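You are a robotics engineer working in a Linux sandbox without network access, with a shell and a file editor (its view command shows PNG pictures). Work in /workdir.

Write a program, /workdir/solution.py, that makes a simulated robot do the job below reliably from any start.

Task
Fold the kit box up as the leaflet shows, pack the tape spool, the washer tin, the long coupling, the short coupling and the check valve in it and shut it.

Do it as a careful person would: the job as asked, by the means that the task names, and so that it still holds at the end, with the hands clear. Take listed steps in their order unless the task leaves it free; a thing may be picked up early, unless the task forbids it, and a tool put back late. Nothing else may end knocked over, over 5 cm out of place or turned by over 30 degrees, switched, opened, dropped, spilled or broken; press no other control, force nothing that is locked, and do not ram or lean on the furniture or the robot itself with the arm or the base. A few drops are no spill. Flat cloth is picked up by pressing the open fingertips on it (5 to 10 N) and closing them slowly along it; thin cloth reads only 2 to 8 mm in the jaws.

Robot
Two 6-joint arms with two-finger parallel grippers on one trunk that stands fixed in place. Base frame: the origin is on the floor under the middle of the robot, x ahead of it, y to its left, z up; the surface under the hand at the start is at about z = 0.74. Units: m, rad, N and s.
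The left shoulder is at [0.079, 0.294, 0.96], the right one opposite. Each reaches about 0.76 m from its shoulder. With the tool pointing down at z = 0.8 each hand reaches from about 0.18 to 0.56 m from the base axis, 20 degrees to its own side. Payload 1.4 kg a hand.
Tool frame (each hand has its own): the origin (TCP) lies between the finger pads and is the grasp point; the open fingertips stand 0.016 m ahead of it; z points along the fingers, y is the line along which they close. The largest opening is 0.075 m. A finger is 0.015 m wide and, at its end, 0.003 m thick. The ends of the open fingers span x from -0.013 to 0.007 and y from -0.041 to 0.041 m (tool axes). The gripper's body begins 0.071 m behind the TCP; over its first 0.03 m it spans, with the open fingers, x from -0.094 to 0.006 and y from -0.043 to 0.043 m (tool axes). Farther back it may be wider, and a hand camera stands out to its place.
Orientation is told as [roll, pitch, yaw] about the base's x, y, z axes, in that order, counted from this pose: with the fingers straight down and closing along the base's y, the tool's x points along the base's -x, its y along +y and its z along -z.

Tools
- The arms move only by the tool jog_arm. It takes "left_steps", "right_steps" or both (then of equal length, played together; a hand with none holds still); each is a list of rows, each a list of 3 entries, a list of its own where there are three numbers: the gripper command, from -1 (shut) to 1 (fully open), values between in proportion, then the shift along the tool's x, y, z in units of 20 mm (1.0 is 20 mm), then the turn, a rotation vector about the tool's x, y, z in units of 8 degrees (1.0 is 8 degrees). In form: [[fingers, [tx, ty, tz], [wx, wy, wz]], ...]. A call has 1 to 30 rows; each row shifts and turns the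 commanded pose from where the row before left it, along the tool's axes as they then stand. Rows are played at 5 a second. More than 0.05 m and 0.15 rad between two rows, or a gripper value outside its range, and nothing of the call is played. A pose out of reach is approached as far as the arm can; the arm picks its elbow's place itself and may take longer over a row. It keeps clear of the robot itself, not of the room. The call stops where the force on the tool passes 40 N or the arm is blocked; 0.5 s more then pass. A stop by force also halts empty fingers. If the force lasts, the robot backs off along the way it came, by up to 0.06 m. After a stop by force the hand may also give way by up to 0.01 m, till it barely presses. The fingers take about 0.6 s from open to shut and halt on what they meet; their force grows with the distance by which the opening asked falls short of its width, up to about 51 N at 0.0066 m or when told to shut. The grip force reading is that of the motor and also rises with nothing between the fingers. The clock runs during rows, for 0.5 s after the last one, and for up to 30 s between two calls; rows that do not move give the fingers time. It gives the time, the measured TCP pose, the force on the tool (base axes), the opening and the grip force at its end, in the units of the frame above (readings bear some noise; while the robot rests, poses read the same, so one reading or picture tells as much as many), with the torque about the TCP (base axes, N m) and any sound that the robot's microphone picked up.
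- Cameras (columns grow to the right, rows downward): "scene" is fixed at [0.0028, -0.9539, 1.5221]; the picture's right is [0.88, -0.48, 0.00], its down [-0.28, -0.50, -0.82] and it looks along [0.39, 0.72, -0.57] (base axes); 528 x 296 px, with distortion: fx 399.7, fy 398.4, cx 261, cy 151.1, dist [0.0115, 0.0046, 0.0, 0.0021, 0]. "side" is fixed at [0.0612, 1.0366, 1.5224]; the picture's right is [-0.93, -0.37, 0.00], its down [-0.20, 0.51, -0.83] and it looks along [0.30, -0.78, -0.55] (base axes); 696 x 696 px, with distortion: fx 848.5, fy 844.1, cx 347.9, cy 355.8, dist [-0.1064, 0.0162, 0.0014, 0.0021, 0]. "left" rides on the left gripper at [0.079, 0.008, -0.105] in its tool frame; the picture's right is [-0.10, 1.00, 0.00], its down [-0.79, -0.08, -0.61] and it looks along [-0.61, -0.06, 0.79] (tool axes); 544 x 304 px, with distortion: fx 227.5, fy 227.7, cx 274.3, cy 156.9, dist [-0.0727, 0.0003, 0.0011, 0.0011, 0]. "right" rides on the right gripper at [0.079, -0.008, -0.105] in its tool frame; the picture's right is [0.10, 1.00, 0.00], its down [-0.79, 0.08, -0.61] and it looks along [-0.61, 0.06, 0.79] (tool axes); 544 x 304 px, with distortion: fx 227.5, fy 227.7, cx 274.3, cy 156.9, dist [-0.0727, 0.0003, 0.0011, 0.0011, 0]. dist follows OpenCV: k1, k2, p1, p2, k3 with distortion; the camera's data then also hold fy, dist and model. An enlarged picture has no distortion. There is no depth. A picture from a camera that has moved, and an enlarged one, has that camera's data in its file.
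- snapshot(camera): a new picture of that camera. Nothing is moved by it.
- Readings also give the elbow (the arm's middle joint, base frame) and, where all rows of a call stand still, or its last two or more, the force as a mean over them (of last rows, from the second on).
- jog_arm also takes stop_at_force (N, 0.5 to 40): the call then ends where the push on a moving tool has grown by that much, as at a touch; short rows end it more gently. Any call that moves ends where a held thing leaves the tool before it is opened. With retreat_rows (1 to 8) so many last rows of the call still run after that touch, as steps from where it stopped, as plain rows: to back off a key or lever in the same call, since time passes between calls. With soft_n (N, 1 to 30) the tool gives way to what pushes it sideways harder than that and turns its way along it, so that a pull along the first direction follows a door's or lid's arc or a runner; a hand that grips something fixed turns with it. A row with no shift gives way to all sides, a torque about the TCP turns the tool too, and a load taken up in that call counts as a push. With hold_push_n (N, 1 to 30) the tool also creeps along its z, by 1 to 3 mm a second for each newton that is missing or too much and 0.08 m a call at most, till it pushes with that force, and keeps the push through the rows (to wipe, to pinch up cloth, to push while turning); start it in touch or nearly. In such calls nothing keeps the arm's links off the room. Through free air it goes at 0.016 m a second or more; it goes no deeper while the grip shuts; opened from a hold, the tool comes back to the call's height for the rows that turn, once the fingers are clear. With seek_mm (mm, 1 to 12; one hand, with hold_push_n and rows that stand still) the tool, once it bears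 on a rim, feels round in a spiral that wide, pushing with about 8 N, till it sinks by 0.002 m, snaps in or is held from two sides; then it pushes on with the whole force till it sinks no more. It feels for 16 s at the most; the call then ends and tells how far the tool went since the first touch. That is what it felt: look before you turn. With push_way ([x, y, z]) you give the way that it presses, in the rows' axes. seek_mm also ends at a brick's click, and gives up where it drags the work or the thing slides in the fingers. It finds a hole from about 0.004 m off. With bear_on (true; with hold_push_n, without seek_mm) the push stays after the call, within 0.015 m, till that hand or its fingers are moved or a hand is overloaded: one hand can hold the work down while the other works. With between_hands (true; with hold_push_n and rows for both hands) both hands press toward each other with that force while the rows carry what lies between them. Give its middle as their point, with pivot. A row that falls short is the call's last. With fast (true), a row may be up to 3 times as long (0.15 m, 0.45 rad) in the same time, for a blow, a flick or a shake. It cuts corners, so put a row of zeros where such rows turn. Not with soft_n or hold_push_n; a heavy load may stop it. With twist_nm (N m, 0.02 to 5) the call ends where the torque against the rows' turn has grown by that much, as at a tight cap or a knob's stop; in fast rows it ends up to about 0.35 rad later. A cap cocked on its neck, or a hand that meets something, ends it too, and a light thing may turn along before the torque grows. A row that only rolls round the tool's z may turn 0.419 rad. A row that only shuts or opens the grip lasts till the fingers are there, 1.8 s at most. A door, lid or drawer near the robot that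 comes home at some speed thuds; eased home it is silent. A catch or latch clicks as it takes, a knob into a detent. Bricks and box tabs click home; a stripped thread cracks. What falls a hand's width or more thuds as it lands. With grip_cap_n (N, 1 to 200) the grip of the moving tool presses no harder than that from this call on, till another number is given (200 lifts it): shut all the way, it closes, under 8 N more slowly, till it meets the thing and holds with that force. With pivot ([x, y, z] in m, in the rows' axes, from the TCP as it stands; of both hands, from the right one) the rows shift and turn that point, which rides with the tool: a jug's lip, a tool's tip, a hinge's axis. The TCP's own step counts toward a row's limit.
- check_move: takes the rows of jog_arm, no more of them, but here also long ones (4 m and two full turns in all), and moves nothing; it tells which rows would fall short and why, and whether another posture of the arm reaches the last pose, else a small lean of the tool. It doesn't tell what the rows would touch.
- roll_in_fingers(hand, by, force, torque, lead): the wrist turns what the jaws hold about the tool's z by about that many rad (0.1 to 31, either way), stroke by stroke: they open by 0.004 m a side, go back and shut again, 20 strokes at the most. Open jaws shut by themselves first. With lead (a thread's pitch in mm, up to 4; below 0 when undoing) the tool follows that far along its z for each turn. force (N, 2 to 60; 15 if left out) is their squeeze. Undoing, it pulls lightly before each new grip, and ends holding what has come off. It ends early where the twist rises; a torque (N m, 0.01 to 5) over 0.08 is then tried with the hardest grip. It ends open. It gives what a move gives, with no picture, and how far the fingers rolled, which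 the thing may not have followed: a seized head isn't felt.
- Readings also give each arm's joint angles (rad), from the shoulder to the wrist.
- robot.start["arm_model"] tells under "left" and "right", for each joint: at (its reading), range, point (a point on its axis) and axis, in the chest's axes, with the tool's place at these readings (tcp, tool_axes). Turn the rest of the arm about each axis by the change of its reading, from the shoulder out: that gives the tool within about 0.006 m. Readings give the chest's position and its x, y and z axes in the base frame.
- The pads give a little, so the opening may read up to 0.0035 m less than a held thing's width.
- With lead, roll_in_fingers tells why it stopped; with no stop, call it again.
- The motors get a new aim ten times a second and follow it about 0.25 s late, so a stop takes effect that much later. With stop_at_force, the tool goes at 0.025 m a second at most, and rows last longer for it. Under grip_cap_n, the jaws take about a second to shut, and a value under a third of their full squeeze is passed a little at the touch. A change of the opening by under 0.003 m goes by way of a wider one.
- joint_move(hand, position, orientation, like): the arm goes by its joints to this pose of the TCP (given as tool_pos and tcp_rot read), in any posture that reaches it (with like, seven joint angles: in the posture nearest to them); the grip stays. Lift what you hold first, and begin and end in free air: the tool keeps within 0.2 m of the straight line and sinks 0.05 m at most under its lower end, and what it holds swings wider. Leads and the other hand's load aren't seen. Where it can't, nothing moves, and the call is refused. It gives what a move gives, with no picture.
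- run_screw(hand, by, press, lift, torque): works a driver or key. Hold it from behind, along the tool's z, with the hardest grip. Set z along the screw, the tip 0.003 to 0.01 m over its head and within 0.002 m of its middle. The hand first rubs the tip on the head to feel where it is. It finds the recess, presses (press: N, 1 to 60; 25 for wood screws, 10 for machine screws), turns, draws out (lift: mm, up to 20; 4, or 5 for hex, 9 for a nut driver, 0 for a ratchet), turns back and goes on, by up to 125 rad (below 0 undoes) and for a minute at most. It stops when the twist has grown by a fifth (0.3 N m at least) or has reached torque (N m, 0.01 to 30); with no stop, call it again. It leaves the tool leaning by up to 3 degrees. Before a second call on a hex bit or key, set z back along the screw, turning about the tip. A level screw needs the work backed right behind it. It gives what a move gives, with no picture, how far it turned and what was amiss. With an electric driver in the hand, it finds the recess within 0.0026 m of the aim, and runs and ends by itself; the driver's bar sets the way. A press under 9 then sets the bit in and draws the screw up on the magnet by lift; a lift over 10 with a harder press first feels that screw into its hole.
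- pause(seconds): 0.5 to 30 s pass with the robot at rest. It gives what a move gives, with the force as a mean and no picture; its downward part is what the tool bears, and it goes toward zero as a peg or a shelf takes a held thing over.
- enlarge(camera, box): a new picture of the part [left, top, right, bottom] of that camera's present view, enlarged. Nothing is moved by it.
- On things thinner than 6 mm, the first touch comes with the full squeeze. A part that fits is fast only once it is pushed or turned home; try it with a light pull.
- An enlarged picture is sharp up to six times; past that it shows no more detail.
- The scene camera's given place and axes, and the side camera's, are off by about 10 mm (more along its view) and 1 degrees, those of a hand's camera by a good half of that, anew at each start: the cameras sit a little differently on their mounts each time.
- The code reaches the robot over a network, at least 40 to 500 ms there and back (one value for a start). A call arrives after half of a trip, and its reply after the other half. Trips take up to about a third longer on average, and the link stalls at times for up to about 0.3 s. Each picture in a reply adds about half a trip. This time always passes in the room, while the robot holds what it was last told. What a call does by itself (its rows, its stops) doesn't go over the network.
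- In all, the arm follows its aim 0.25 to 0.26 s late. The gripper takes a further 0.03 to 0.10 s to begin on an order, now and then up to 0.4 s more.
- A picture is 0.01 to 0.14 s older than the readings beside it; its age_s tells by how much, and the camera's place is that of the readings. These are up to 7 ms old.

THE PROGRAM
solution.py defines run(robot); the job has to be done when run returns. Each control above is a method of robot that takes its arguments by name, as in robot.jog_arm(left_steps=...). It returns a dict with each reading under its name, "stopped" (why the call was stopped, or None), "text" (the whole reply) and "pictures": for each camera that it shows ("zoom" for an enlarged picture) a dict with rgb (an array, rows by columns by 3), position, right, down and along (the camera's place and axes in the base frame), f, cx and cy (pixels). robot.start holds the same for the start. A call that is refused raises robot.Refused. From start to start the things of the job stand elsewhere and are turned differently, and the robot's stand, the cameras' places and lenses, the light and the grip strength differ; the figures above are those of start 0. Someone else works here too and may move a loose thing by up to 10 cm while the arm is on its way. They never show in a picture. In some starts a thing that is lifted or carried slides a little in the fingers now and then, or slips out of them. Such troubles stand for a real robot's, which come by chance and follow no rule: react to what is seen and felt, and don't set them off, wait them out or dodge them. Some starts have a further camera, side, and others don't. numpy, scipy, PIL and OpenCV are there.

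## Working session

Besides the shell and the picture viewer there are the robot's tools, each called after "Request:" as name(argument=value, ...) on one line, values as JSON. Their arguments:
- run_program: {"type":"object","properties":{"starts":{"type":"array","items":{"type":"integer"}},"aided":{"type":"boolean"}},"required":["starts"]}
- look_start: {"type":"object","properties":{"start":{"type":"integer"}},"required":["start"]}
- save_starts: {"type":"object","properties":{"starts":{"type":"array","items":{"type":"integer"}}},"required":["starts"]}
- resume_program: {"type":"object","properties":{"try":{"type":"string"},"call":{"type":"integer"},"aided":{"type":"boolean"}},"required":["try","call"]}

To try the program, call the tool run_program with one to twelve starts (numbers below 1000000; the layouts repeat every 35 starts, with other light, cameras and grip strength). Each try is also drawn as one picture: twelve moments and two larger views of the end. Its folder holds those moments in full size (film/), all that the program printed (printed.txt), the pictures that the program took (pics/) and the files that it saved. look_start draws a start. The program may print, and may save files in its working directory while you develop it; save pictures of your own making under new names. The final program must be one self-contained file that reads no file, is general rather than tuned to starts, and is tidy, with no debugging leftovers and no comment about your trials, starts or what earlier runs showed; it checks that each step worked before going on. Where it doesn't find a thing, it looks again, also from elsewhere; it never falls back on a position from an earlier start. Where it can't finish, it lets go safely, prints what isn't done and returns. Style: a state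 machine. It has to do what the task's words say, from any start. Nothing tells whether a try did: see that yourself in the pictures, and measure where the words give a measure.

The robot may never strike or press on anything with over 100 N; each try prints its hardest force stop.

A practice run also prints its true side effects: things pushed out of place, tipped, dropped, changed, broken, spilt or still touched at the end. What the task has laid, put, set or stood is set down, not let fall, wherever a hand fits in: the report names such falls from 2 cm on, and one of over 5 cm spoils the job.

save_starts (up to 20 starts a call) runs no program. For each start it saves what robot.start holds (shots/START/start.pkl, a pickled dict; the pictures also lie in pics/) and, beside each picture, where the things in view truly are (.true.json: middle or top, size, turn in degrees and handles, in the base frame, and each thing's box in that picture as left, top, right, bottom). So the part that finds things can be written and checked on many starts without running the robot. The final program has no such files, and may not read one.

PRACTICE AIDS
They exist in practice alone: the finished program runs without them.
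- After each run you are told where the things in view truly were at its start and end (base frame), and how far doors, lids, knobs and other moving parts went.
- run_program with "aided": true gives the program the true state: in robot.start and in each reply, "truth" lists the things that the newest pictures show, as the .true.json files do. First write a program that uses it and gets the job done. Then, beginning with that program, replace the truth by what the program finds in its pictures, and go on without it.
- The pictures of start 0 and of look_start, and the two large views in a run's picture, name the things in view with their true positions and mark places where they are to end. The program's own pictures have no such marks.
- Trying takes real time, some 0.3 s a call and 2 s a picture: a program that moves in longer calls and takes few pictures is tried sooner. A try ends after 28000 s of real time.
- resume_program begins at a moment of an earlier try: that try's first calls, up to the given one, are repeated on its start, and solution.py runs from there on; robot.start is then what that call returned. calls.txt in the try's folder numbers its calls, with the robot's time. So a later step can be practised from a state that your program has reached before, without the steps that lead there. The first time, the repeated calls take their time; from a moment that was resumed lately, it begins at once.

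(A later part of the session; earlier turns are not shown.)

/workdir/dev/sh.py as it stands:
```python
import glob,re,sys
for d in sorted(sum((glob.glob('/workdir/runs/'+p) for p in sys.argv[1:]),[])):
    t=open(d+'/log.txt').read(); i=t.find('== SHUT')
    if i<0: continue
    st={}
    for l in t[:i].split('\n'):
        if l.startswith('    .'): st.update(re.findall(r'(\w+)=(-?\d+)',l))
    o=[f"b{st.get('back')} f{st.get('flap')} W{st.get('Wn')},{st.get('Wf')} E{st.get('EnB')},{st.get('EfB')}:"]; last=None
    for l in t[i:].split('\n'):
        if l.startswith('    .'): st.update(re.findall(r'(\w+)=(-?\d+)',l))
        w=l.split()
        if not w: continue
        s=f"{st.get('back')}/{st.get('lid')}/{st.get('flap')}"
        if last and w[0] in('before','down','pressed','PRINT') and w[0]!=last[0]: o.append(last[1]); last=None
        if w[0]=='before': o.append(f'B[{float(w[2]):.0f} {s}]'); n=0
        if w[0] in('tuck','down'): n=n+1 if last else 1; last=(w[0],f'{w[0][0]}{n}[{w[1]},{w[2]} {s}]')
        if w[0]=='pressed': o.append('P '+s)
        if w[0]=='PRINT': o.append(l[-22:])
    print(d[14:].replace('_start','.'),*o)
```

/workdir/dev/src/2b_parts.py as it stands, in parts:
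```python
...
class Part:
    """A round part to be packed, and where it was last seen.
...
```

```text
truly, parts that move: kit box left front ear turns from 90 (shut) to 0 (open) degrees: -0 at the start, -77.2 to 150 on the way, 89.6 at the end; kit box inner wall turns from 90 (shut) to 0 (open) degrees: -0 at the start, -0 to 110.1 on the way, 100.7 at the end; kit box wall top turns from 90 (shut) to 0 (open) degrees: -0 at the start, -0 to 97.6 on the way, 78.3 at the end; kit box front wall turns from 90 (shut) to 0 (open) degrees: -0 at the start, -0.1 to 91.6 on the way, 89.6 at the end; kit box left side turns from 90 (shut) to 0 (open) degrees: 0 at the start, 0 to 160.9 on the way, 89.7 at the end; kit box left back ear turns from 90 (shut) to 0 (open) degrees: 0 at the start, -77.2 to 148.4 on the way, 89.5 at the end; kit box right front ear turns from 90 (shut) to 0 (open) degrees: -0 at the start, -78 to 149 on the way, 89.6 at the end; kit box left lid wing turns from 90 (shut) to 0 (open) degrees: 0 at the start, 0 to 172 on the way, 91.2 at the end
The box is folded, packed and shut.

start 42: the program ran to its end; ended at 2159 s after 898 calls; force stops 0; side effects: none; picture: runs/070_start42/film.png
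truly, at the start (base frame, m): kit box middle [0.48, -0.018, 0.741], turned -177.0 degrees; tape spool middle [0.6, 0.238, 0.748], turned 68.0 degrees; kit box inside top [0.481, -0.019, 0.743], turned -177.0 degrees; washer tin middle [0.388, 0.226, 0.75], turned 156.0 degrees; long coupling middle [0.457, -0.527, 0.761], turned 88.0 degrees; short coupling middle [0.377, -0.417, 0.754], turned -55.0 degrees; check valve middle [0.566, -0.394, 0.752], turned -9.0 degrees; kit box inner wall middle [0.471, 0.142, 0.741], turned to -0.0 degrees (shut 90.0, open 0.0); kit box right front ear middle [0.358, 0.078, 0.741], turned to -0.0 degrees (shut 90.0, open 0.0); kit box wall top middle [0.473, 0.113, 0.741], turned to -0.0 degrees (shut 90.0, open 0.0); kit box lid flap middle [0.498, -0.309, 0.741], turned to 0.0 degrees (shut 90.0, open 0.0); kit box front wall middle [0.474, 0.084, 0.741], turned to -0.0 degrees (shut 90.0, open 0.0); kit box right lid wing middle [0.386, -0.226, 0.741], turned to 0.0 degrees (shut 90.0, open 0.0)
truly, at the end (base frame, m): kit box middle [0.385, 0.048, 0.741], turned -179.0 degrees; tape spool middle [0.341, 0.068, 0.751], turned 32.0 degrees; kit box inside top [0.385, 0.047, 0.743], turned -179.0 degrees; washer tin middle [0.424, 0.071, 0.753], turned 34.0 degrees; long coupling middle [0.381, 0.016, 0.764], turned 103.0 degrees; short coupling middle [0.428, 0.01, 0.757], turned -31.0 degrees; check valve middle [0.336, 0.008, 0.755], turned 88.0 degrees; kit box wall top middle [0.385, 0.122, 0.793], turned to 79.6 degrees (shut 90.0, open 0.0); kit box right front ear middle [0.322, 0.121, 0.767], turned to 89.6 degrees (shut 90.0, open 0.0); kit box front wall middle [0.385, 0.125, 0.767], turned to 89.5 degrees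 (shut 90.0, open 0.0); kit box inner wall middle [0.385, 0.118, 0.769], turned to 99.4 degrees (shut 90.0, open 0.0); kit box lid flap middle [0.385, 0.114, 0.766], turned to 85.3 degrees (shut 90.0, open 0.0); kit box left front ear middle [0.447, 0.123, 0.767], turned to 89.6 degrees (shut 90.0, open 0.0); kit box lid middle [0.386, 0.041, 0.79], turned to 94.5 degrees (shut 90.0, open 0.0); kit box right side middle [0.294, 0.047, 0.767], turned to 89.7 degrees (shut 90.0, open 0.0); kit box right lid wing middle [0.299, 0.043, 0.77], turned to 92.5 degrees (shut 90.0, open 0.0)
truly, parts that move: kit box inner wall turns from 90 (shut) to 0 (open) degrees: -0 at the start, -0 to 111.4 on the way, 99.4 at the end; kit box right front ear turns from 90 (shut) to 0 (open) degrees: -0 at the start, -78.8 to 149.8 on the way, 89.6 at the end; kit box wall top turns from 90 (shut) to 0 (open) degrees: -0 at the start, -0 to 97.4 on the way, 79.6 at the end; kit box lid flap turns from 90 (shut) to 0 (open) degrees: 0 at the start, 0 to 116.1 on the way, 85.3 at the end; kit box front wall turns from 90 (shut) to 0 (open) degrees: -0 at the start, -0.1 to 90.7 on the way, 89.5 at the end; kit box right lid wing turns from 90 (shut) to 0 (open) degrees: 0 at the start, 0 to 172 on the way, 92.5 at the end; kit box lid turns from 90 (shut) to 0 (open) degrees: 0 at the start, -0.2 to 94.5 on the way, 94.5 at the end; kit box right back ear turns from 90 (shut) to 0 (open) degrees: 0 at the start, -78.8 to 148.2 on the way, 89.5 at the end
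While finding the box and the parts: the views of the flat box disagree.
The box is folded, packed and shut.

start 48: the program ran to its end; ended at 1529 s after 607 calls; force stops 0; side effects: none; picture: runs/070_start48/film.png
truly, at the start (base frame, m): kit box middle [0.398, -0.116, 0.741], turned 0.0 degrees; tape spool middle [0.275, 0.282, 0.748], turned 92.0 degrees; kit box inside top [0.398, -0.114, 0.743], turned 0.0 degrees; washer tin middle [0.341, 0.249, 0.75], turned -176.0 degrees; long coupling middle [0.299, -0.309, 0.761], turned 121.0 degrees; short coupling middle [0.243, -0.447, 0.754], turned 141.0 degrees; check valve middle [0.304, -0.366, 0.752], turned -172.0 degrees; kit box left back ear middle [0.282, -0.013, 0.741], turned to 0.0 degrees (shut 90.0, open 0.0); kit box left lid wing middle [0.293, 0.087, 0.741], turned to 0.0 degrees (shut 90.0, open 0.0); kit box back wall middle [0.399, -0.013, 0.741], turned to -0.0 degrees (shut 90.0, open 0.0); kit box left side middle [0.281, -0.115, 0.741], turned to -0.0 degrees (shut 90.0, open 0.0); kit box lid middle [0.399, 0.084, 0.741], turned to 0.0 degrees (shut 90.0, open 0.0); kit box left front ear middle [0.28, -0.217, 0.741], turned to 0.0 degrees (shut 90.0, open 0.0); kit box lid flap middle [0.4, 0.176, 0.741], turned to 0.0 degrees (shut 90.0, open 0.0); kit box inner wall middle [0.397, -0.275, 0.741], turned to 0.0 degrees (shut 90.0, open 0.0); kit box wall top middle [0.397, -0.247, 0.741], turned to 0.0 degrees (shut 90.0, open 0.0)
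truly, at the end (base frame, m): kit box middle [0.39, -0.054, 0.741], turned 0.0 degrees; tape spool middle [0.346, -0.079, 0.751], turned -155.0 degrees; kit box inside top [0.39, -0.052, 0.743], turned 0.0 degrees; washer tin middle [0.43, -0.077, 0.753], turned 128.0 degrees; long coupling middle [0.381, -0.024, 0.764], turned 145.0 degrees; kit box wall top middle [0.39, -0.127, 0.793], turned to 81.5 degrees (shut 90.0, open 0.0); kit box left front ear middle [0.328, -0.128, 0.767], turned to 89.6 degrees (shut 90.0, open 0.0); kit box front wall middle [0.39, -0.131, 0.767], turned to 89.5 degrees (shut 90.0, open 0.0); kit box inner wall middle [0.39, -0.124, 0.768], turned to 97.6 degrees (shut 90.0, open 0.0); kit box lid flap middle [0.39, -0.119, 0.765], turned to 85.0 degrees (shut 90.0, open 0.0); kit box right front ear middle [0.453, -0.127, 0.767], turned to 89.6 degrees (shut 90.0, open 0.0); kit box left side middle [0.298, -0.054, 0.767], turned to 89.7 degrees (shut 90.0, open 0.0); kit box lid middle [0.39, -0.047, 0.789], turned to 94.7 degrees (shut 90.0, open 0.0); kit box left lid wing middle [0.304, -0.05, 0.77], turned to 91.5 degrees (shut 90.0, open 0.0); kit box left back ear middle [0.327, 0.019, 0.767], turned to 89.5 degrees (shut 90.0, open 0.0); kit box back wall middle [0.39, 0.024, 0.767], turned to 87.7 degrees (shut 90.0, open 0.0)
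truly, parts that move: kit box left back ear turns from 90 (shut) to 0 (open) degrees: 0 at the start, -78.8 to 149 on the way, 89.5 at the end; kit box left lid wing turns from 90 (shut) to 0 (open) degrees: 0 at the start, 0 to 172 on the way, 91.5 at the end; kit box back wall turns from 90 (shut) to 0 (open) degrees: -0 at the start, -1.5 to 90.5 on the way, 87.7 at the end; kit box left side turns from 90 (shut) to 0 (open) degrees: -0 at the start, -0 to 161.4 on the way, 89.7 at the end; kit box lid turns from 90 (shut) to 0 (open) degrees: 0 at the start, -0.9 to 94.7 on the way, 94.7 at the end; kit box left front ear turns from 90 (shut) to 0 (open) degrees: 0 at the start, -78.9 to 149.7 on the way, 89.6 at the end; kit box lid flap turns from 90 (shut) to 0 (open) degrees: 0 at the start, 0 to 115 on the way, 85 at the end; kit box inner wall turns from 90 (shut) to 0 (open) degrees: 0 at the start, 0 to 110.6 on the way, 97.6 at the end
While shutting the lid: INJECTED.
The box is folded, packed and shut.

start 51: the program ran to its end; ended at 1500 s after 606 calls; force stops 1, the hardest at 40 N; side effects: none; picture: runs/070_start51/film.png
truly, at the start (base frame, m): kit box middle [0.406, 0.036, 0.741], turned -28.0 degrees; tape spool middle [0.239, 0.161, 0.748], turned 70.0 degrees; kit box inside top [0.406, 0.038, 0.743], turned -28.0 degrees; washer tin middle [0.325, 0.388, 0.75], turned -28.0 degrees; long coupling middle [0.526, -0.232, 0.761], turned 175.0 degrees; short coupling middle [0.466, -0.242, 0.754], turned 64.0 degrees; check valve middle [0.393, -0.262, 0.752], turned 110.0 degrees; kit box left side middle [0.302, 0.092, 0.741], turned to 0.0 degrees (shut 90.0, open 0.0); kit box left back ear middle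 [0.35, 0.181, 0.741], turned to 0.0 degrees (shut 90.0, open 0.0); kit box left front ear middle [0.254, 0.001, 0.741], turned to -0.0 degrees (shut 90.0, open 0.0); kit box back wall middle [0.454, 0.127, 0.741], turned to -0.0 degrees (shut 90.0, open 0.0); kit box left lid wing middle [0.407, 0.265, 0.741], turned to 0.0 degrees (shut 90.0, open 0.0); kit box front wall middle [0.357, -0.054, 0.741], turned to -0.0 degrees (shut 90.0, open 0.0); kit box lid middle [0.499, 0.212, 0.741], turned to 0.0 degrees (shut 90.0, open 0.0); kit box wall top middle [0.344, -0.079, 0.741], turned to -0.0 degrees (shut 90.0, open 0.0); kit box inner wall middle [0.331, -0.104, 0.741], turned to -0.0 degrees (shut 90.0, open 0.0)
truly, at the end (base frame, m): kit box middle [0.392, -0.047, 0.741], turned 0.0 degrees; tape spool middle [0.346, -0.068, 0.751], turned -166.0 degrees; kit box inside top [0.392, -0.045, 0.743], turned 0.0 degrees; washer tin middle [0.43, -0.073, 0.753], turned -109.0 degrees; long coupling middle [0.382, -0.023, 0.764], turned -174.0 degrees; short coupling middle [0.431, -0.016, 0.757], turned 132.0 degrees; check valve middle [0.341, -0.014, 0.755], turned -151.0 degrees; kit box wall top middle [0.392, -0.121, 0.793], turned to 80.6 degrees (shut 90.0, open 0.0); kit box left front ear middle [0.33, -0.121, 0.767], turned to 89.6 degrees (shut 90.0, open 0.0); kit box front wall middle [0.392, -0.124, 0.767], turned to 89.5 degrees (shut 90.0, open 0.0); kit box inner wall middle [0.392, -0.117, 0.768], turned to 98.5 degrees (shut 90.0, open 0.0); kit box lid flap middle [0.392, -0.112, 0.766], turned to 85.3 degrees (shut 90.0, open 0.0); kit box right front ear middle [0.454, -0.12, 0.767], turned to 89.6 degrees (shut 90.0, open 0.0); kit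 box left side middle [0.3, -0.048, 0.767], turned to 89.7 degrees (shut 90.0, open 0.0); kit box lid middle [0.392, -0.04, 0.79], turned to 94.5 degrees (shut 90.0, open 0.0); kit box left lid wing middle [0.305, -0.043, 0.77], turned to 92.3 degrees (shut 90.0, open 0.0)
truly, parts that move: kit box left side turns from 90 (shut) to 0 (open) degrees: 0 at the start, 0 to 160.5 on the way, 89.7 at the end; kit box left back ear turns from 90 (shut) to 0 (open) degrees: 0 at the start, -76 to 149.2 on the way, 89.5 at the end; kit box left front ear turns from 90 (shut) to 0 (open) degrees: -0 at the start, -76.1 to 150.3 on the way, 89.6 at the end; kit box back wall turns from 90 (shut) to 0 (open) degrees: -0 at the start, -1.4 to 90.5 on the way, 87.7 at the end; kit box left lid wing turns from 90 (shut) to 0 (open) degrees: 0 at the start, 0 to 172 on the way, 92.3 at the end; kit box front wall turns from 90 (shut) to 0 (open) degrees: -0 at the start, -0.1 to 91.3 on the way, 89.5 at the end; kit box lid turns from 90 (shut) to 0 (open) degrees: 0 at the start, -1 to 94.5 on the way, 94.5 at the end; kit box wall top turns from 90 (shut) to 0 (open) degrees: -0 at the start, -0 to 97.2 on the way, 80.6 at the end
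The box is folded, packed and shut.

start 52: the program ran to its end; ended at 1523 s after 589 calls; force stops 0; side effects: none; picture: runs/070_start52/film.png
truly, at the start (base frame, m): kit box middle [0.337, -0.185, 0.741], turned 128.0 degrees; tape spool middle [0.359, 0.258, 0.748], turned -23.0 degrees; kit box inside top [0.335, -0.186, 0.743], turned 128.0 degrees; washer tin middle [0.507, 0.22, 0.75], turned -70.0 degrees; long coupling middle [0.418, -0.51, 0.761], turned 155.0 degrees; short coupling middle [0.568, -0.358, 0.754], turned -92.0 degrees; check valve middle [0.257, -0.538, 0.752], turned -165.0 degrees; kit box right front ear middle [0.344, -0.03, 0.741], turned to -0.0 degrees (shut 90.0, open 0.0); kit box right side middle [0.264, -0.093, 0.741], turned to 0.0 degrees (shut 90.0, open 0.0); kit box right back ear middle [0.184, -0.157, 0.741], turned to 0.0 degrees (shut 90.0, open 0.0); kit box front wall middle [0.417, -0.121, 0.741], turned to -0.0 degrees (shut 90.0, open 0.0); kit box wall top middle [0.44, -0.104, 0.741], turned to -0.0 degrees (shut 90.0, open 0.0); kit box inner wall middle [0.462, -0.086, 0.741], turned to -0.0 degrees (shut 90.0, open 0.0); kit box left lid wing middle [0.244, -0.394, 0.741], turned to 0.0 degrees (shut 90.0, open 0.0); kit box back wall middle [0.257, -0.249, 0.741], turned to -0.0 degrees (shut 90.0, open 0.0); kit box lid flap middle [0.108, -0.366, 0.741], turned to -0.0 degrees (shut 90.0, open 0.0)
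truly, at the end (base frame, m): kit box middle [0.384, 0.058, 0.741], turned -175.0 degrees; washer tin middle [0.421, 0.085, 0.753], turned -167.0 degrees; long coupling middle [0.383, 0.022, 0.764], turned 178.0 degrees; short coupling middle [0.43, 0.022, 0.757], turned -66.0 degrees; check valve middle [0.34, 0.013, 0.755], turned -4.0 degrees; kit box wall top middle [0.378, 0.131, 0.793], turned to 79.5 degrees (shut 90.0, open 0.0); kit box front wall middle [0.377, 0.135, 0.767], turned to 89.5 degrees (shut 90.0, open 0.0); kit box inner wall middle [0.378, 0.128, 0.769], turned to 99.5 degrees (shut 90.0, open 0.0); kit box lid flap middle [0.378, 0.123, 0.766], turned to 85.4 degrees (shut 90.0, open 0.0); kit box left front ear middle [0.44, 0.137, 0.767], turned to 89.6 degrees (shut 90.0, open 0.0); kit box lid middle [0.385, 0.051, 0.79], turned to 94.4 degrees (shut 90.0, open 0.0); kit box right side middle [0.293, 0.05, 0.767], turned to 89.7 degrees (shut 90.0, open 0.0); kit box left side middle [0.475, 0.066, 0.767], turned to 89.7 degrees (shut 90.0, open 0.0); kit box left lid wing middle [0.471, 0.061, 0.77], turned to 91.6 degrees (shut 90.0, open 0.0); kit box right back ear middle [0.328, -0.021, 0.767], turned to 89.5 degrees (shut 90.0, open 0.0); kit box back wall middle [0.391, -0.019, 0.767], turned to 87.7 degrees (shut 90.0, open 0.0)
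truly, parts that move: kit box right front ear turns from 90 (shut) to 0 (open) degrees: -0 at the start, -78.4 to 150.8 on the way, 89.6 at the end; kit box right side turns from 90 (shut) to 0 (open) degrees: 0 at the start, 0 to 161.1 on the way, 89.7 at the end; kit box right back ear turns from 90 (shut) to 0 (open) degrees: 0 at the start, -78.4 to 149.2 on the way, 89.5 at the end; kit box front wall turns from 90 (shut) to 0 (open) degrees: -0 at the start, -0.1 to 90.7 on the way, 89.5 at the end; kit box wall top turns from 90 (shut) to 0 (open) degrees: -0 at the start, -0.1 to 97.6 on the way, 79.5 at the end; kit box inner wall turns from 90 (shut) to 0 (open) degrees: -0 at the start, -0 to 110.1 on the way, 99.5 at the end; kit box left lid wing turns from 90 (shut) to 0 (open) degrees: 0 at the start, 0 to 172 on the way, 91.6 at the end; kit box back wall turns from 90 (shut) to 0 (open) degrees: -0 at the start, -1.5 to 90.5 on the way, 87.7 at the end
While shutting the lid: INJECTED.
The box is folded, packed and shut.

start 53: the program ran to its end; ended at 1597 s after 654 calls; force stops 1, the hardest at 40 N; side effects: none; picture: runs/070_start53/film.png
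truly, at the start (base frame, m): kit box middle [0.471, -0.105, 0.741], turned -6.0 degrees; tape spool middle [0.324, 0.162, 0.748], turned 89.0 degrees; kit box inside top [0.472, -0.103, 0.743], turned -6.0 degrees; washer tin middle [0.337, 0.282, 0.75], turned 38.0 degrees; long coupling middle [0.591, -0.427, 0.761], turned 54.0 degrees; short coupling middle [0.287, -0.113, 0.754], turned -176.0 degrees; check valve middle [0.339, -0.253, 0.752], turned -154.0 degrees; kit box left front ear middle [0.344, -0.194, 0.741], turned to -0.0 degrees (shut 90.0, open 0.0); kit box left back ear middle [0.366, 0.009, 0.741], turned to 0.0 degrees (shut 90.0, open 0.0); kit box left side middle [0.355, -0.092, 0.741], turned to 0.0 degrees (shut 90.0, open 0.0); kit box left lid wing middle [0.388, 0.108, 0.741], turned to 0.0 degrees (shut 90.0, open 0.0); kit box front wall middle [0.46, -0.206, 0.741], turned to -0.0 degrees (shut 90.0, open 0.0); kit box wall top middle [0.457, -0.235, 0.741], turned to -0.0 degrees (shut 90.0, open 0.0); kit box inner wall middle [0.454, -0.263, 0.741], turned to -0.0 degrees (shut 90.0, open 0.0); kit box back wall middle [0.483, -0.003, 0.741], turned to -0.0 degrees (shut 90.0, open 0.0); kit box lid middle [0.493, 0.093, 0.741], turned to 0.0 degrees (shut 90.0, open 0.0)
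truly, at the end (base frame, m): kit box middle [0.402, -0.074, 0.741], turned -3.0 degrees; tape spool middle [0.352, -0.095, 0.751], turned 156.0 degrees; kit box inside top [0.402, -0.073, 0.743], turned -3.0 degrees; washer tin middle [0.435, -0.1, 0.753], turned -26.0 degrees; long coupling middle [0.389, -0.044, 0.764], turned 89.0 degrees; short coupling middle [0.44, -0.045, 0.757], turned -170.0 degrees; check valve middle [0.345, -0.033, 0.755], turned -61.0 degrees; kit box wall top middle [0.398, -0.148, 0.793], turned to 79.8 degrees (shut 90.0, open 0.0); kit box left front ear middle [0.336, -0.144, 0.767], turned to 89.6 degrees (shut 90.0, open 0.0); kit box front wall middle [0.398, -0.151, 0.767], turned to 89.5 degrees (shut 90.0, open 0.0); kit box inner wall middle [0.398, -0.144, 0.769], turned to 99.3 degrees (shut 90.0, open 0.0); kit box lid flap middle [0.399, -0.139, 0.765], turned to 84.9 degrees (shut 90.0, open 0.0); kit box right front ear middle [0.46, -0.151, 0.767], turned to 89.6 degrees (shut 90.0, open 0.0); kit box lid middle [0.403, -0.067, 0.789], turned to 94.8 degrees (shut 90.0, open 0.0); kit box left side middle [0.311, -0.069, 0.767], turned to 89.7 degrees (shut 90.0, open 0.0); kit box left lid wing middle [0.316, -0.065, 0.77], turned to 91.1 degrees (shut 90.0, open 0.0)
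truly, parts that move: kit box left front ear turns from 90 (shut) to 0 (open) degrees: -0 at the start, -78.9 to 149.6 on the way, 89.6 at the end; kit box left back ear turns from 90 (shut) to 0 (open) degrees: 0 at the start, -78.8 to 148.7 on the way, 89.5 at the end; kit box left side turns from 90 (shut) to 0 (open) degrees: 0 at the start, 0 to 161.4 on the way, 89.7 at the end; kit box left lid wing turns from 90 (shut) to 0 (open) degrees: 0 at the start, 0 to 172 on the way, 91.1 at the end; kit box front wall turns from 90 (shut) to 0 (open) degrees: -0 at the start, -0.1 to 91.4 on the way, 89.5 at the end; kit box wall top turns from 90 (shut) to 0 (open) degrees: -0 at the start, -0 to 98 on the way, 79.8 at the end; kit box inner wall turns from 90 (shut) to 0 (open) degrees: -0 at the start, -0 to 111.7 on the way, 99.3 at the end; kit box back wall turns from 90 (shut) to 0 (open) degrees: -0 at the start, -1.4 to 90.5 on the way, 87.7 at the end
While shutting the lid: INJECTED.
While shutting the lid: the lid has sprung open.
The box is folded, packed and shut.

start 54: the program ran to its end; ended at 1585 s after 677 calls; force stops 0; side effects: none; picture: runs/070_start54/film.png
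truly, at the start (base frame, m): kit box middle [0.48, -0.035, 0.741], turned -23.0 degrees; tape spool middle [0.557, 0.432, 0.748], turned 131.0 degrees; kit box inside top [0.481, -0.034, 0.743], turned -23.0 degrees; washer tin middle [0.455, 0.353, 0.75], turned -48.0 degrees; long coupling middle [0.368, -0.25, 0.761], turned 48.0 degrees; short coupling middle [0.574, -0.282, 0.754], turned -13.0 degrees; check valve middle [0.396, -0.336, 0.752], turned -121.0 degrees; kit box left back ear middle [0.413, 0.104, 0.741], turned to 0.0 degrees (shut 90.0, open 0.0); kit box left side middle [0.373, 0.011, 0.741], turned to 0.0 degrees (shut 90.0, open 0.0); kit box left lid wing middle [0.462, 0.193, 0.741], turned to 0.0 degrees (shut 90.0, open 0.0); kit box left front ear middle [0.332, -0.084, 0.741], turned to -0.0 degrees (shut 90.0, open 0.0); kit box back wall middle [0.521, 0.059, 0.741], turned to -0.0 degrees (shut 90.0, open 0.0); kit box lid middle [0.559, 0.148, 0.741], turned to 0.0 degrees (shut 90.0, open 0.0); kit box front wall middle [0.44, -0.129, 0.741], turned to -0.0 degrees (shut 90.0, open 0.0); kit box lid flap middle [0.595, 0.233, 0.741], turned to 0.0 degrees (shut 90.0, open 0.0); kit box wall top middle [0.429, -0.156, 0.741], turned to -0.0 degrees (shut 90.0, open 0.0)
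truly, at the end (base frame, m): kit box middle [0.394, -0.057, 0.741], turned -2.0 degrees; tape spool middle [0.344, -0.081, 0.751], turned 161.0 degrees; kit box inside top [0.394, -0.056, 0.743], turned -2.0 degrees; washer tin middle [0.432, -0.08, 0.753], turned -122.0 degrees; long coupling middle [0.384, -0.027, 0.764], turned 50.0 degrees; short coupling middle [0.435, -0.018, 0.757], turned 48.0 degrees; check valve middle [0.344, -0.018, 0.755], turned -21.0 degrees; kit box wall top middle [0.391, -0.131, 0.793], turned to 87.0 degrees (shut 90.0, open 0.0); kit box left front ear middle [0.329, -0.129, 0.767], turned to 89.6 degrees (shut 90.0, open 0.0); kit box front wall middle [0.391, -0.134, 0.767], turned to 89.4 degrees (shut 90.0, open 0.0); kit box inner wall middle [0.391, -0.127, 0.768], turned to 92.2 degrees (shut 90.0, open 0.0); kit box lid flap middle [0.392, -0.123, 0.766], turned to 85.1 degrees (shut 90.0, open 0.0); kit box right front ear middle [0.454, -0.133, 0.767], turned to 89.6 degrees (shut 90.0, open 0.0); kit box lid middle [0.394, -0.05, 0.79], turned to 94.6 degrees (shut 90.0, open 0.0); kit box left side middle [0.302, -0.054, 0.767], turned to 89.7 degrees (shut 90.0, open 0.0); kit box left lid wing middle [0.307, -0.05, 0.77], turned to 91.3 degrees (shut 90.0, open 0.0)
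truly, parts that move: kit box left back ear turns from 90 (shut) to 0 (open) degrees: 0 at the start, -78.5 to 148.9 on the way, 89.5 at the end; kit box left side turns from 90 (shut) to 0 (open) degrees: 0 at the start, 0 to 161.2 on the way, 89.7 at the end; kit box left lid wing turns from 90 (shut) to 0 (open) degrees: 0 at the start, 0 to 172 on the way, 91.3 at the end; kit box left front ear turns from 90 (shut) to 0 (open) degrees: -0 at the start, -78.5 to 149.8 on the way, 89.6 at the end; kit box back wall turns from 90 (shut) to 0 (open) degrees: -0 at the start, -1.5 to 90.5 on the way, 87.7 at the end; kit box lid turns from 90 (shut) to 0 (open) degrees: 0 at the start, -0.2 to 94.6 on the way, 94.6 at the end; kit box front wall turns from 90 (shut) to 0 (open) degrees: -0 at the start, -0.1 to 91.5 on the way, 89.4 at the end; kit box lid flap turns from 90 (shut) to 0 (open) degrees: 0 at the start, 0 to 115 on the way, 85.1 at the end
While shutting the lid: the lid has sprung open.
The box is folded, packed and shut.

start 38: the program ran to its end; ended at 1660 s after 638 calls; force stops 1, the hardest at 40 N; side effects: none; picture: runs/070_start38/film.png
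truly, at the start (base frame, m): kit box middle [0.441, -0.128, 0.741], turned -35.0 degrees; tape spool middle [0.472, 0.342, 0.748], turned -48.0 degrees; kit box inside top [0.442, -0.126, 0.743], turned -35.0 degrees; washer tin middle [0.676, 0.317, 0.75], turned 70.0 degrees; long coupling middle [0.481, -0.395, 0.761], turned -55.0 degrees; short coupling middle [0.476, -0.534, 0.754], turned 130.0 degrees; check valve middle [0.341, -0.371, 0.752], turned 7.0 degrees; kit box inner wall middle [0.35, -0.259, 0.741], turned to -0.0 degrees (shut 90.0, open 0.0); kit box wall top middle [0.366, -0.235, 0.741], turned to -0.0 degrees (shut 90.0, open 0.0); kit box front wall middle [0.383, -0.212, 0.741], turned to -0.0 degrees (shut 90.0, open 0.0); kit box left front ear middle [0.287, -0.145, 0.741], turned to -0.0 degrees (shut 90.0, open 0.0); kit box right front ear middle [0.479, -0.279, 0.741], turned to -0.0 degrees (shut 90.0, open 0.0); kit box left side middle [0.345, -0.061, 0.741], turned to 0.0 degrees (shut 90.0, open 0.0); kit box right side middle [0.537, -0.195, 0.741], turned to 0.0 degrees (shut 90.0, open 0.0); kit box back wall middle [0.5, -0.044, 0.741], turned to -0.0 degrees (shut 90.0, open 0.0); kit box left back ear middle [0.403, 0.023, 0.741], turned to 0.0 degrees (shut 90.0, open 0.0)
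truly, at the end (base frame, m): kit box middle [0.386, -0.044, 0.741], turned -1.0 degrees; tape spool middle [0.344, -0.07, 0.751], turned -6.0 degrees; kit box inside top [0.386, -0.042, 0.743], turned -1.0 degrees; washer tin middle [0.43, -0.067, 0.753], turned 3.0 degrees; long coupling middle [0.378, -0.012, 0.764], turned -7.0 degrees; short coupling middle [0.424, -0.009, 0.757], turned -129.0 degrees; check valve middle [0.33, -0.005, 0.755], turned 127.0 degrees; kit box wall top middle [0.385, -0.117, 0.793], turned to 83.0 degrees (shut 90.0, open 0.0); kit box left front ear middle [0.323, -0.116, 0.767], turned to 89.6 degrees (shut 90.0, open 0.0); kit box front wall middle [0.385, -0.12, 0.767], turned to 89.5 degrees (shut 90.0, open 0.0); kit box inner wall middle [0.385, -0.113, 0.768], turned to 96.1 degrees (shut 90.0, open 0.0); kit box lid flap middle [0.385, -0.109, 0.765], turned to 84.8 degrees (shut 90.0, open 0.0); kit box right front ear middle [0.448, -0.118, 0.767], turned to 89.6 degrees (shut 90.0, open 0.0); kit box lid middle [0.386, -0.037, 0.789], turned to 94.9 degrees (shut 90.0, open 0.0); kit box left side middle [0.294, -0.043, 0.767], turned to 89.7 degrees (shut 90.0, open 0.0); kit box left lid wing middle [0.3, -0.038, 0.77], turned to 92.7 degrees (shut 90.0, open 0.0)
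truly, parts that move: kit box inner wall turns from 90 (shut) to 0 (open) degrees: -0 at the start, -0 to 110 on the way, 96.1 at the end; kit box wall top turns from 90 (shut) to 0 (open) degrees: -0 at the start, -0 to 98.4 on the way, 83 at the end; kit box front wall turns from 90 (shut) to 0 (open) degrees: -0 at the start, -0.1 to 90.9 on the way, 89.5 at the end; kit box left front ear turns from 90 (shut) to 0 (open) degrees: -0 at the start, -78.9 to 149.7 on the way, 89.6 at the end; kit box right front ear turns from 90 (shut) to 0 (open) degrees: -0 at the start, -76.8 to 149.4 on the way, 89.6 at the end; kit box left side turns from 90 (shut) to 0 (open) degrees: 0 at the start, 0 to 161.6 on the way, 89.7 at the end; kit box right side turns from 90 (shut) to 0 (open) degrees: 0 at the start, 0 to 160.7 on the way, 89.7 at the end; kit box back wall turns from 90 (shut) to 0 (open) degrees: -0 at the start, -1.4 to 90.5 on the way, 87.7 at the end
The box is folded, packed and shut.

start 39: the program ran to its end; ended at 1520 s after 617 calls; force stops 0; side effects: none; picture: runs/070_start39/film.png
truly, at the start (base frame, m): kit box middle [0.431, -0.002, 0.741], turned 2.0 degrees; tape spool middle [0.655, 0.384, 0.748], turned 4.0 degrees; kit box inside top [0.431, -0.001, 0.743], turned 2.0 degrees; washer tin middle [0.338, 0.355, 0.75], turned 13.0 degrees; long coupling middle [0.537, -0.214, 0.761], turned -105.0 degrees; short coupling middle [0.514, -0.326, 0.754], turned -163.0 degrees; check valve middle [0.436, -0.266, 0.752], turned -113.0 degrees; kit box left back ear middle [0.311, 0.096, 0.741], turned to 0.0 degrees (shut 90.0, open 0.0); kit box left lid wing middle [0.318, 0.197, 0.741], turned to 0.0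 degrees (shut 90.0, open 0.0); kit box back wall middle [0.428, 0.1, 0.741], turned to -0.0 degrees (shut 90.0, open 0.0); kit box left side middle [0.314, -0.006, 0.741], turned to 0.0 degrees (shut 90.0, open 0.0); kit box lid middle [0.425, 0.197, 0.741], turned to 0.0 degrees (shut 90.0, open 0.0); kit box lid flap middle [0.422, 0.289, 0.741], turned to 0.0 degrees (shut 90.0, open 0.0); kit box left front ear middle [0.318, -0.109, 0.741], turned to -0.0 degrees (shut 90.0, open 0.0); kit box right back ear middle [0.545, 0.103, 0.741], turned to 0.0 degrees (shut 90.0, open 0.0); kit box right lid wing middle [0.531, 0.204, 0.741], turned to 0.0 degrees (shut 90.0, open 0.0)
truly, at the end (base frame, m): kit box middle [0.391, -0.053, 0.741], turned -1.0 degrees; tape spool middle [0.34, -0.083, 0.751], turned 46.0 degrees; washer tin middle [0.43, -0.078, 0.753], turned -64.0 degrees; long coupling middle [0.383, -0.024, 0.764], turned -92.0 degrees; short coupling middle [0.43, -0.022, 0.757], turned -73.0 degrees; check valve middle [0.336, -0.02, 0.755], turned -13.0 degrees; kit box wall top middle [0.39, -0.127, 0.793], turned to 79.5 degrees (shut 90.0, open 0.0); kit box left front ear middle [0.327, -0.125, 0.767], turned to 89.6 degrees (shut 90.0, open 0.0); kit box front wall middle [0.39, -0.13, 0.767], turned to 89.5 degrees (shut 90.0, open 0.0); kit box inner wall middle [0.39, -0.123, 0.769], turned to 99.6 degrees (shut 90.0, open 0.0); kit box lid flap middle [0.39, -0.118, 0.767], turned to 85.5 degrees (shut 90.0, open 0.0); kit box lid middle [0.391, -0.046, 0.79], turned to 94.3 degrees (shut 90.0, open 0.0); kit box left side middle [0.299, -0.052, 0.767], turned to 89.7 degrees (shut 90.0, open 0.0); kit box left lid wing middle [0.304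, -0.047, 0.77], turned to 91.4 degrees (shut 90.0, open 0.0); kit box left back ear middle [0.329, 0.021, 0.767], turned to 89.5 degrees (shut 90.0, open 0.0); kit box back wall middle [0.392, 0.025, 0.767], turned to 87.6 degrees (shut 90.0, open 0.0)
truly, parts that move: kit box left back ear turns from 90 (shut) to 0 (open) degrees: 0 at the start, -77.8 to 148.3 on the way, 89.5 at the end; kit box left lid wing turns from 90 (shut) to 0 (open) degrees: 0 at the start, 0 to 172 on the way, 91.4 at the end; kit box back wall turns from 90 (shut) to 0 (open) degrees: -0 at the start, -1.5 to 90.5 on the way, 87.6 at the end; kit box left side turns from 90 (shut) to 0 (open) degrees: 0 at the start, 0 to 161 on the way, 89.7 at the end; kit box lid turns from 90 (shut) to 0 (open) degrees: 0 at the start, -0.8 to 94.3 on the way, 94.3 at the end; kit box lid flap turns from 90 (shut) to 0 (open) degrees: 0 at the start, 0 to 115.1 on the way, 85.5 at the end; kit box left front ear turns from 90 (shut) to 0 (open) degrees: -0 at the start, -77.9 to 150.2 on the way, 89.6 at the end; kit box right back ear turns from 90 (shut) to 0 (open) degrees: 0 at the start, -77.2 to 149.8 on the way, 89.5 at the end
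While shutting the lid: INJECTED.
The box is folded, packed and shut.

start 7: the program ran to its end; ended at 1510 s after 638 calls; force stops 0; side effects: none; picture: runs/070_start7/film.png
truly, at the start (base frame, m): kit box middle [0.48, -0.018, 0.741], turned -177.0 degrees; tape spool middle [0.6, 0.238, 0.748], turned 68.0 degrees; kit box inside top [0.481, -0.019, 0.743], turned -177.0 degrees; washer tin middle [0.388, 0.226, 0.75], turned 156.0 degrees; long coupling middle [0.457, -0.527, 0.761], turned 88.0 degrees; short coupling middle [0.377, -0.417, 0.754], turned -55.0 degrees; check valve middle [0.566, -0.394, 0.752], turned -9.0 degrees; kit box right lid wing middle [0.386, -0.226, 0.741], turned to 0.0 degrees (shut 90.0, open 0.0); kit box right back ear middle [0.37, -0.126, 0.741], turned to 0.0 degrees (shut 90.0, open 0.0); kit box lid middle [0.492, -0.217, 0.741], turned to 0.0 degrees (shut 90.0, open 0.0); kit box back wall middle [0.487, -0.12, 0.741], turned to -0.0 degrees (shut 90.0, open 0.0); kit box right side middle [0.363, -0.025, 0.741], turned to 0.0 degrees (shut 90.0, open 0.0); kit box lid flap middle [0.498, -0.309, 0.741], turned to 0.0 degrees (shut 90.0, open 0.0); kit box left lid wing middle [0.599, -0.213, 0.741], turned to 0.0 degrees (shut 90.0, open 0.0); kit box right front ear middle [0.358, 0.078, 0.741], turned to -0.0 degrees (shut 90.0, open 0.0); kit box left back ear middle [0.603, -0.112, 0.741], turned to 0.0 degrees (shut 90.0, open 0.0)
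truly, at the end (base frame, m): kit box middle [0.385, 0.062, 0.741], turned -177.0 degrees; tape spool middle [0.339, 0.082, 0.751], turned 14.0 degrees; kit box inside top [0.385, 0.06, 0.743], turned -177.0 degrees; washer tin middle [0.422, 0.089, 0.753], turned 37.0 degrees; short coupling middle [0.43, 0.028, 0.757], turned -9.0 degrees; check valve middle [0.334, 0.024, 0.755], turned 93.0 degrees; kit box wall top middle [0.381, 0.135, 0.793], turned to 80.0 degrees (shut 90.0, open 0.0); kit box right front ear middle [0.319, 0.132, 0.767], turned to 89.6 degrees (shut 90.0, open 0.0); kit box front wall middle [0.381, 0.138, 0.767], turned to 89.5 degrees (shut 90.0, open 0.0); kit box inner wall middle [0.381, 0.131, 0.769], turned to 99.1 degrees (shut 90.0, open 0.0); kit box lid flap middle [0.382, 0.127, 0.766], turned to 85.1 degrees (shut 90.0, open 0.0); kit box left front ear middle [0.443, 0.138, 0.767], turned to 89.6 degrees (shut 90.0, open 0.0); kit box lid middle [0.385, 0.055, 0.79], turned to 94.7 degrees (shut 90.0, open 0.0); kit box right side middle [0.293, 0.057, 0.767], turned to 89.7 degrees (shut 90.0, open 0.0); kit box right lid wing middle [0.299, 0.053, 0.77], turned to 91.6 degrees (shut 90.0, open 0.0); kit box left side middle [0.476, 0.066, 0.767], turned to 89.7 degrees (shut 90.0, open 0.0)
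truly, parts that move: kit box right lid wing turns from 90 (shut) to 0 (open) degrees: 0 at the start, 0 to 172 on the way, 91.6 at the end; kit box right back ear turns from 90 (shut) to 0 (open) degrees: 0 at the start, -78.8 to 148.6 on the way, 89.5 at the end; kit box lid turns from 90 (shut) to 0 (open) degrees: 0 at the start, -0.7 to 94.7 on the way, 94.7 at the end; kit box back wall turns from 90 (shut) to 0 (open) degrees: -0 at the start, -1.4 to 90.5 on the way, 87.7 at the end; kit box right side turns from 90 (shut) to 0 (open) degrees: 0 at the start, 0 to 161.6 on the way, 89.7 at the end; kit box lid flap turns from 90 (shut) to 0 (open) degrees: 0 at the start, 0 to 116.4 on the way, 85.1 at the end; kit box left lid wing turns from 90 (shut) to 0 (open) degrees: 0 at the start, 0 to 172 on the way, 91.5 at the end; kit box right front ear turns from 90 (shut) to 0 (open) degrees: -0 at the start, -78.8 to 151.1 on the way, 89.6 at the end
While shutting the lid: INJECTED.
The box is folded, packed and shut.
```

```bash
cd /workdir
python dev/sh.py '070*'; grep -H TEXT runs/070_*/log.txt | cut -c15-250 | sed 's/.log.txt: *TEXT//' | head -50; grep -H misfits runs/070_*/log.txt | cut -c15-
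```

```text
070.37 b16 f51 W93,93 E82,81: B[24 86/66/51] t5[28,7 90/59/98] d1[23,9 90/62/106] ing the lid: INJECTED. B[25 85/66/60] t5[27,9 90/59/100] d5[11,8 90/74/111] P 89/94/86 lded, packed and shut.
070.38 b16 f52 W93,93 E81,81: B[24 85/67/53] t5[27,8 89/59/102] d6[10,5 89/74/110] P 87/95/85 lded, packed and shut.
070.39 b16 f52 W93,93 E81,80: B[23 87/64/52] t5[27,8 89/58/101] d1[23,11 89/60/110] ing the lid: INJECTED. B[24 88/65/62] t5[28,12 90/59/102] d6[12,9 90/71/111] P 90/93/87 lded, packed and shut.
070.41 b14 f52 W92,92 E80,80: B[24 86/65/53] t5[29,12 89/54/104] d5[11,8 89/72/111] P 89/94/86 lded, packed and shut.
070.42 b14 f53 W93,93 E81,80: B[24 86/64/53] t5[28,8 90/58/101] d6[14,4 90/70/110] P 89/94/86 lded, packed and shut.
070.48 b17 f52 W93,93 E81,81: B[24 86/67/52] t5[28,11 89/61/102] d1[23,12 89/63/108] ing the lid: INJECTED. B[24 85/68/61] t5[28,12 90/60/104] d6[12,8 90/70/112] P 89/94/86 lded, packed and shut.
070.51 b16 f55 W93,94 E81,81: B[25 87/63/55] t5[29,10 89/58/102] d6[13,6 89/70/110] P 88/93/87 lded, packed and shut.
070.52 b13 f51 W93,93 E81,80: B[24 88/63/51] t5[28,10 90/57/107] d1[24,12 90/60/114] ing the lid: INJECTED. B[25 87/65/63] t5[29,15 90/58/107] d6[13,8 90/72/110] P 89/94/86 lded, packed and shut.
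070.53 b14 f51 W92,93 E81,80: B[23 86/64/51] t3[25,-11 90/60/73] ing the lid: INJECTED. B[24 86/65/52] t6[30,15 89/55/107] d6[13,7 89/71/110] P 86/77/90 e lid has sprung open. B[22 86/65/67] t5[26,13 90/58/112] d6[11,2 90/70/111] P 88/94/85 lded, packed and shut.
070.54 b13 f52 W92,92 E82,80: B[23 86/65/52] t5[28,8 90/60/101] d6[12,5 90/71/110] P 86/77/90 e lid has sprung open. B[22 84/68/65] t5[27,11 90/61/102] d5[11,8 90/76/112] P 87/94/86 lded, packed and shut.
070.7 b16 f52 W92,93 E81,80: B[23 90/63/52] t5[27,9 90/60/105] d1[24,14 90/60/114] ing the lid: INJECTED. B[24 90/64/63] t5[27,14 90/61/108] d6[13,8 90/73/111] P 88/94/86 lded, packed and shut.
35 169 crease ['stopped in row 6 (right hand): the held thing left the tool; the commanded pose is now the measured one']
35 321 roll_front_wall ['heard: click, click']
35 591 transfer ["right hand out of reach, approached as far as the arm can: row 1 (row 1: the arm can't take that pose from this posture; short by "]
37 93 transfer ["right hand out of reach, approached as far as the arm can: row 1 (row 1: the arm can't take that pose from this posture; short by "]
37 384 roll_front_wall ['stopped in row 6 (right hand): the held thing left the tool; the commanded pose is now the measured one']
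37 389 roll_front_wall ['heard: click, click']
38 136 crease ['stopped in row 8 (right hand): the force on the tool passed its limit at 40 N (the readings are from after the stop); the commande']
38 306 roll_front_wall ['stopped in row 6 (right hand): the held thing left the tool; the commanded pose is now the measured one']
38 311 roll_front_wall ['heard: click, click']
39 297 roll_front_wall ['stopped in row 4 (right hand): the held thing left the tool; the commanded pose is now the measured one']
39 302 roll_front_wall ['heard: click, click']
41 137 crease ['stopped in row 8 (right hand): the force on the tool passed its limit at 40 N (the readings are from after the stop); the commande']
41 309 roll_front_wall ['stopped in row 6 (right hand): the held thing left the tool; the commanded pose is now the measured one']
41 314 roll_front_wall ['heard: click, click']
42 352 roll_front_wall ['stopped in row 7 (left hand): the held thing left the tool; the commanded pose is now the measured one']
42 357 roll_front_wall ['heard: click, click']
42 759 push_over ['the left forearm leant on something, up to 4 N']
48 301 roll_front_wall ['stopped in row 6 (right hand): the held thing left the tool; the commanded pose is now the measured one']
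48 306 roll_front_wall ['heard: click, click']
51 62 transfer ['stopped in row 1 (left hand): the force on the tool passed its limit at 40 N (the readings are from after the stop); the commanded']
51 329 roll_front_wall ['heard: click, click']
52 281 roll_front_wall ['stopped in row 6 (left hand): the held thing left the tool; the commanded pose is now the measured one']
52 286 roll_front_wall ['heard: click, click']
53 121 crease ['stopped in row 8 (right hand): the force on the tool passed its limit at 40 N (the readings are from after the stop); the commande']
53 295 roll_front_wall ['stopped in row 5 (right hand): the held thing left the tool; the commanded pose is now the measured one']
53 300 roll_front_wall ['heard: click, click']
54 185 crease ['stopped in row 6 (right hand): the held thing left the tool; the commanded pose is now the measured one']
54 316 roll_front_wall ['stopped in row 4 (right hand): the held thing left the tool; the commanded pose is now the measured one']
54 321 roll_front_wall ['heard: click, click']
7 151 crease ['stopped in row 6 (left hand): the held thing left the tool; the commanded pose is now the measured one']
7 305 roll_front_wall ['stopped in row 8 (left hand): the held thing left the tool; the commanded pose is now the measured one']
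7 310 roll_front_wall ['heard: click, click']
35/log.txt:misfits 1.5 12 24 [1.5 1.5 1.5 1.6]
37/log.txt:misfits 1.8 12 22 [1.6 1.6 1.7 2. ]
38/log.txt:misfits 2.6 9 21 [ 1.8  2.   2.1 45.4]
39/log.txt:misfits 1.3 12 24 [1.5 1.6 1.7 2.1]
41/log.txt:misfits 1.6 11 23 [1.9 2.1 2.1 2.1]
42/log.txt:misfits 4.5 11 23 [2.  2.2 2.5 3.1]
42/log.txt:misfits 4.4 12 23 [2.  2.  2.3 2.4]
48/log.txt:misfits 1.7 12 24 [1.5 1.6 1.7 1.7]
51/log.txt:misfits 2.4 12 22 [1.7 1.8 1.9 2.5]
52/log.txt:misfits 1.4 10 20 [1.4 1.4 1.6 1.9]
53/log.txt:misfits 1.2 12 24 [1.4 1.5 1.5 1.7]
54/log.txt:misfits 3.1 12 24 [1.7 1.7 1.7 1.9]
7/log.txt:misfits 2.6 11 22 [2.9 3.2 3.3 4.3]
```

```bash
cd /workdir; grep -B12 -A14 "a move fell short" runs/070_start35/log.txt | cut -c1-200; grep -B8 -A8 "a move fell short" runs/070_start37/log.txt | cut -c1-200
```

```text
  close-up check valve 0.37 [ 492.7 -384.8]
  grip check valve 19.599999999999998 22.6
    part 576 transfer check valve [334   1  86]
    part 577 transfer check valve [333   0  25]
    part 580 transfer check valve [332  -3  15]
    . 581 transfer x=384
== PACK call 581 clock 1391.0 real 1630
  close-up short coupling 0.78 [ 298.6 -416.2]
  grip short coupling 33.300000000000004 24.8
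    part 587 transfer short coupling [424 -12  85]
    part 588 transfer short coupling [422  -9  20]
   TEXT 591 transfer ["right hand out of reach, approached as far as the arm can: row 1 (row 1: the arm can't take that pose from this posture; short by "]
PRINT While packing the parts: a move fell short.
== PACK call 597 clock 1430.1 real 1669
  FIT#40 0.87 383.1 -37.3 -0.3 (384 -39 0) front=91(90) top=85(78) inner=95(101) back=15(16) flap=50(51) Sn=88(89) Wn=91(92) EnF=85(90) EnB=77(82) Sf=88(89) Wf=92(92) EfF=84(90) EfB=83(80)
  found short coupling 0.52 [ 760. -268.] None
  close-up short coupling -1.0 [ 760.8 -267.4]
  found short coupling 0.52 [506. 243.] None
  close-up short coupling -1.0 [506.4 242.7]
  found short coupling 0.63 [ 761. -280.] 270
  close-up short coupling -1.0 [ 760.5 -279.8]
  found short coupling 0.61 [523. 306.] None
  close-up short coupling -1.0 [523.6 305.9]
PRINT While packing the parts: not found: short coupling.
== PACK call 718 clock 1770.6 real 2059
  FIT#41 0.88 383.7 -38.7 -0.1 (384 -39 0) front=91(90) top=85(78) inner=95(101) back=15(16) flap=50(51) Sn=88(89) Wn=91(92) EnF=84(90) EnB=77(82) Sf=88(89) Wf=91(92) EfF=84(90) EfB=83(80)
  found short coupling 0.51 [428.  -2.] None
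    part 79 transfer check valve [ 503 -384   23]
    part 80 transfer check valve [ 504 -384   16]
== CLEAR call 82 clock 232.0 real 383
  close-up short coupling 0.87 [ 668.9 -190.6]
  grip short coupling 33.2 23.1
    part 88 transfer short coupling [ 466 -453   28]
    part 89 transfer short coupling [ 466 -453   19]
   TEXT 93 transfer ["right hand out of reach, approached as far as the arm can: row 1 (row 1: the arm can't take that pose from this posture; short by "]
PRINT While clearing room to fold: a move fell short.
== CLEAR call 99 clock 270.5 real 426
  FIT#0 0.94 492.9 17.6 -34.2 (494 20 -34)
  found short coupling 0.92 [ 471. -456.] None
  FIT#1 0.95 492.2 19.2 -34.0 (494 20 -34)
== CREASE_SIDES call 126 clock 325.7 real 484
    . 130 drag x=440 y=-103 yaw=-11
  drag [7.4 5.  0. ] [-1.1 -6.1  0. ]
  drag [7.1 5.  0. ] [-0.9 -5.4  0. ]
```

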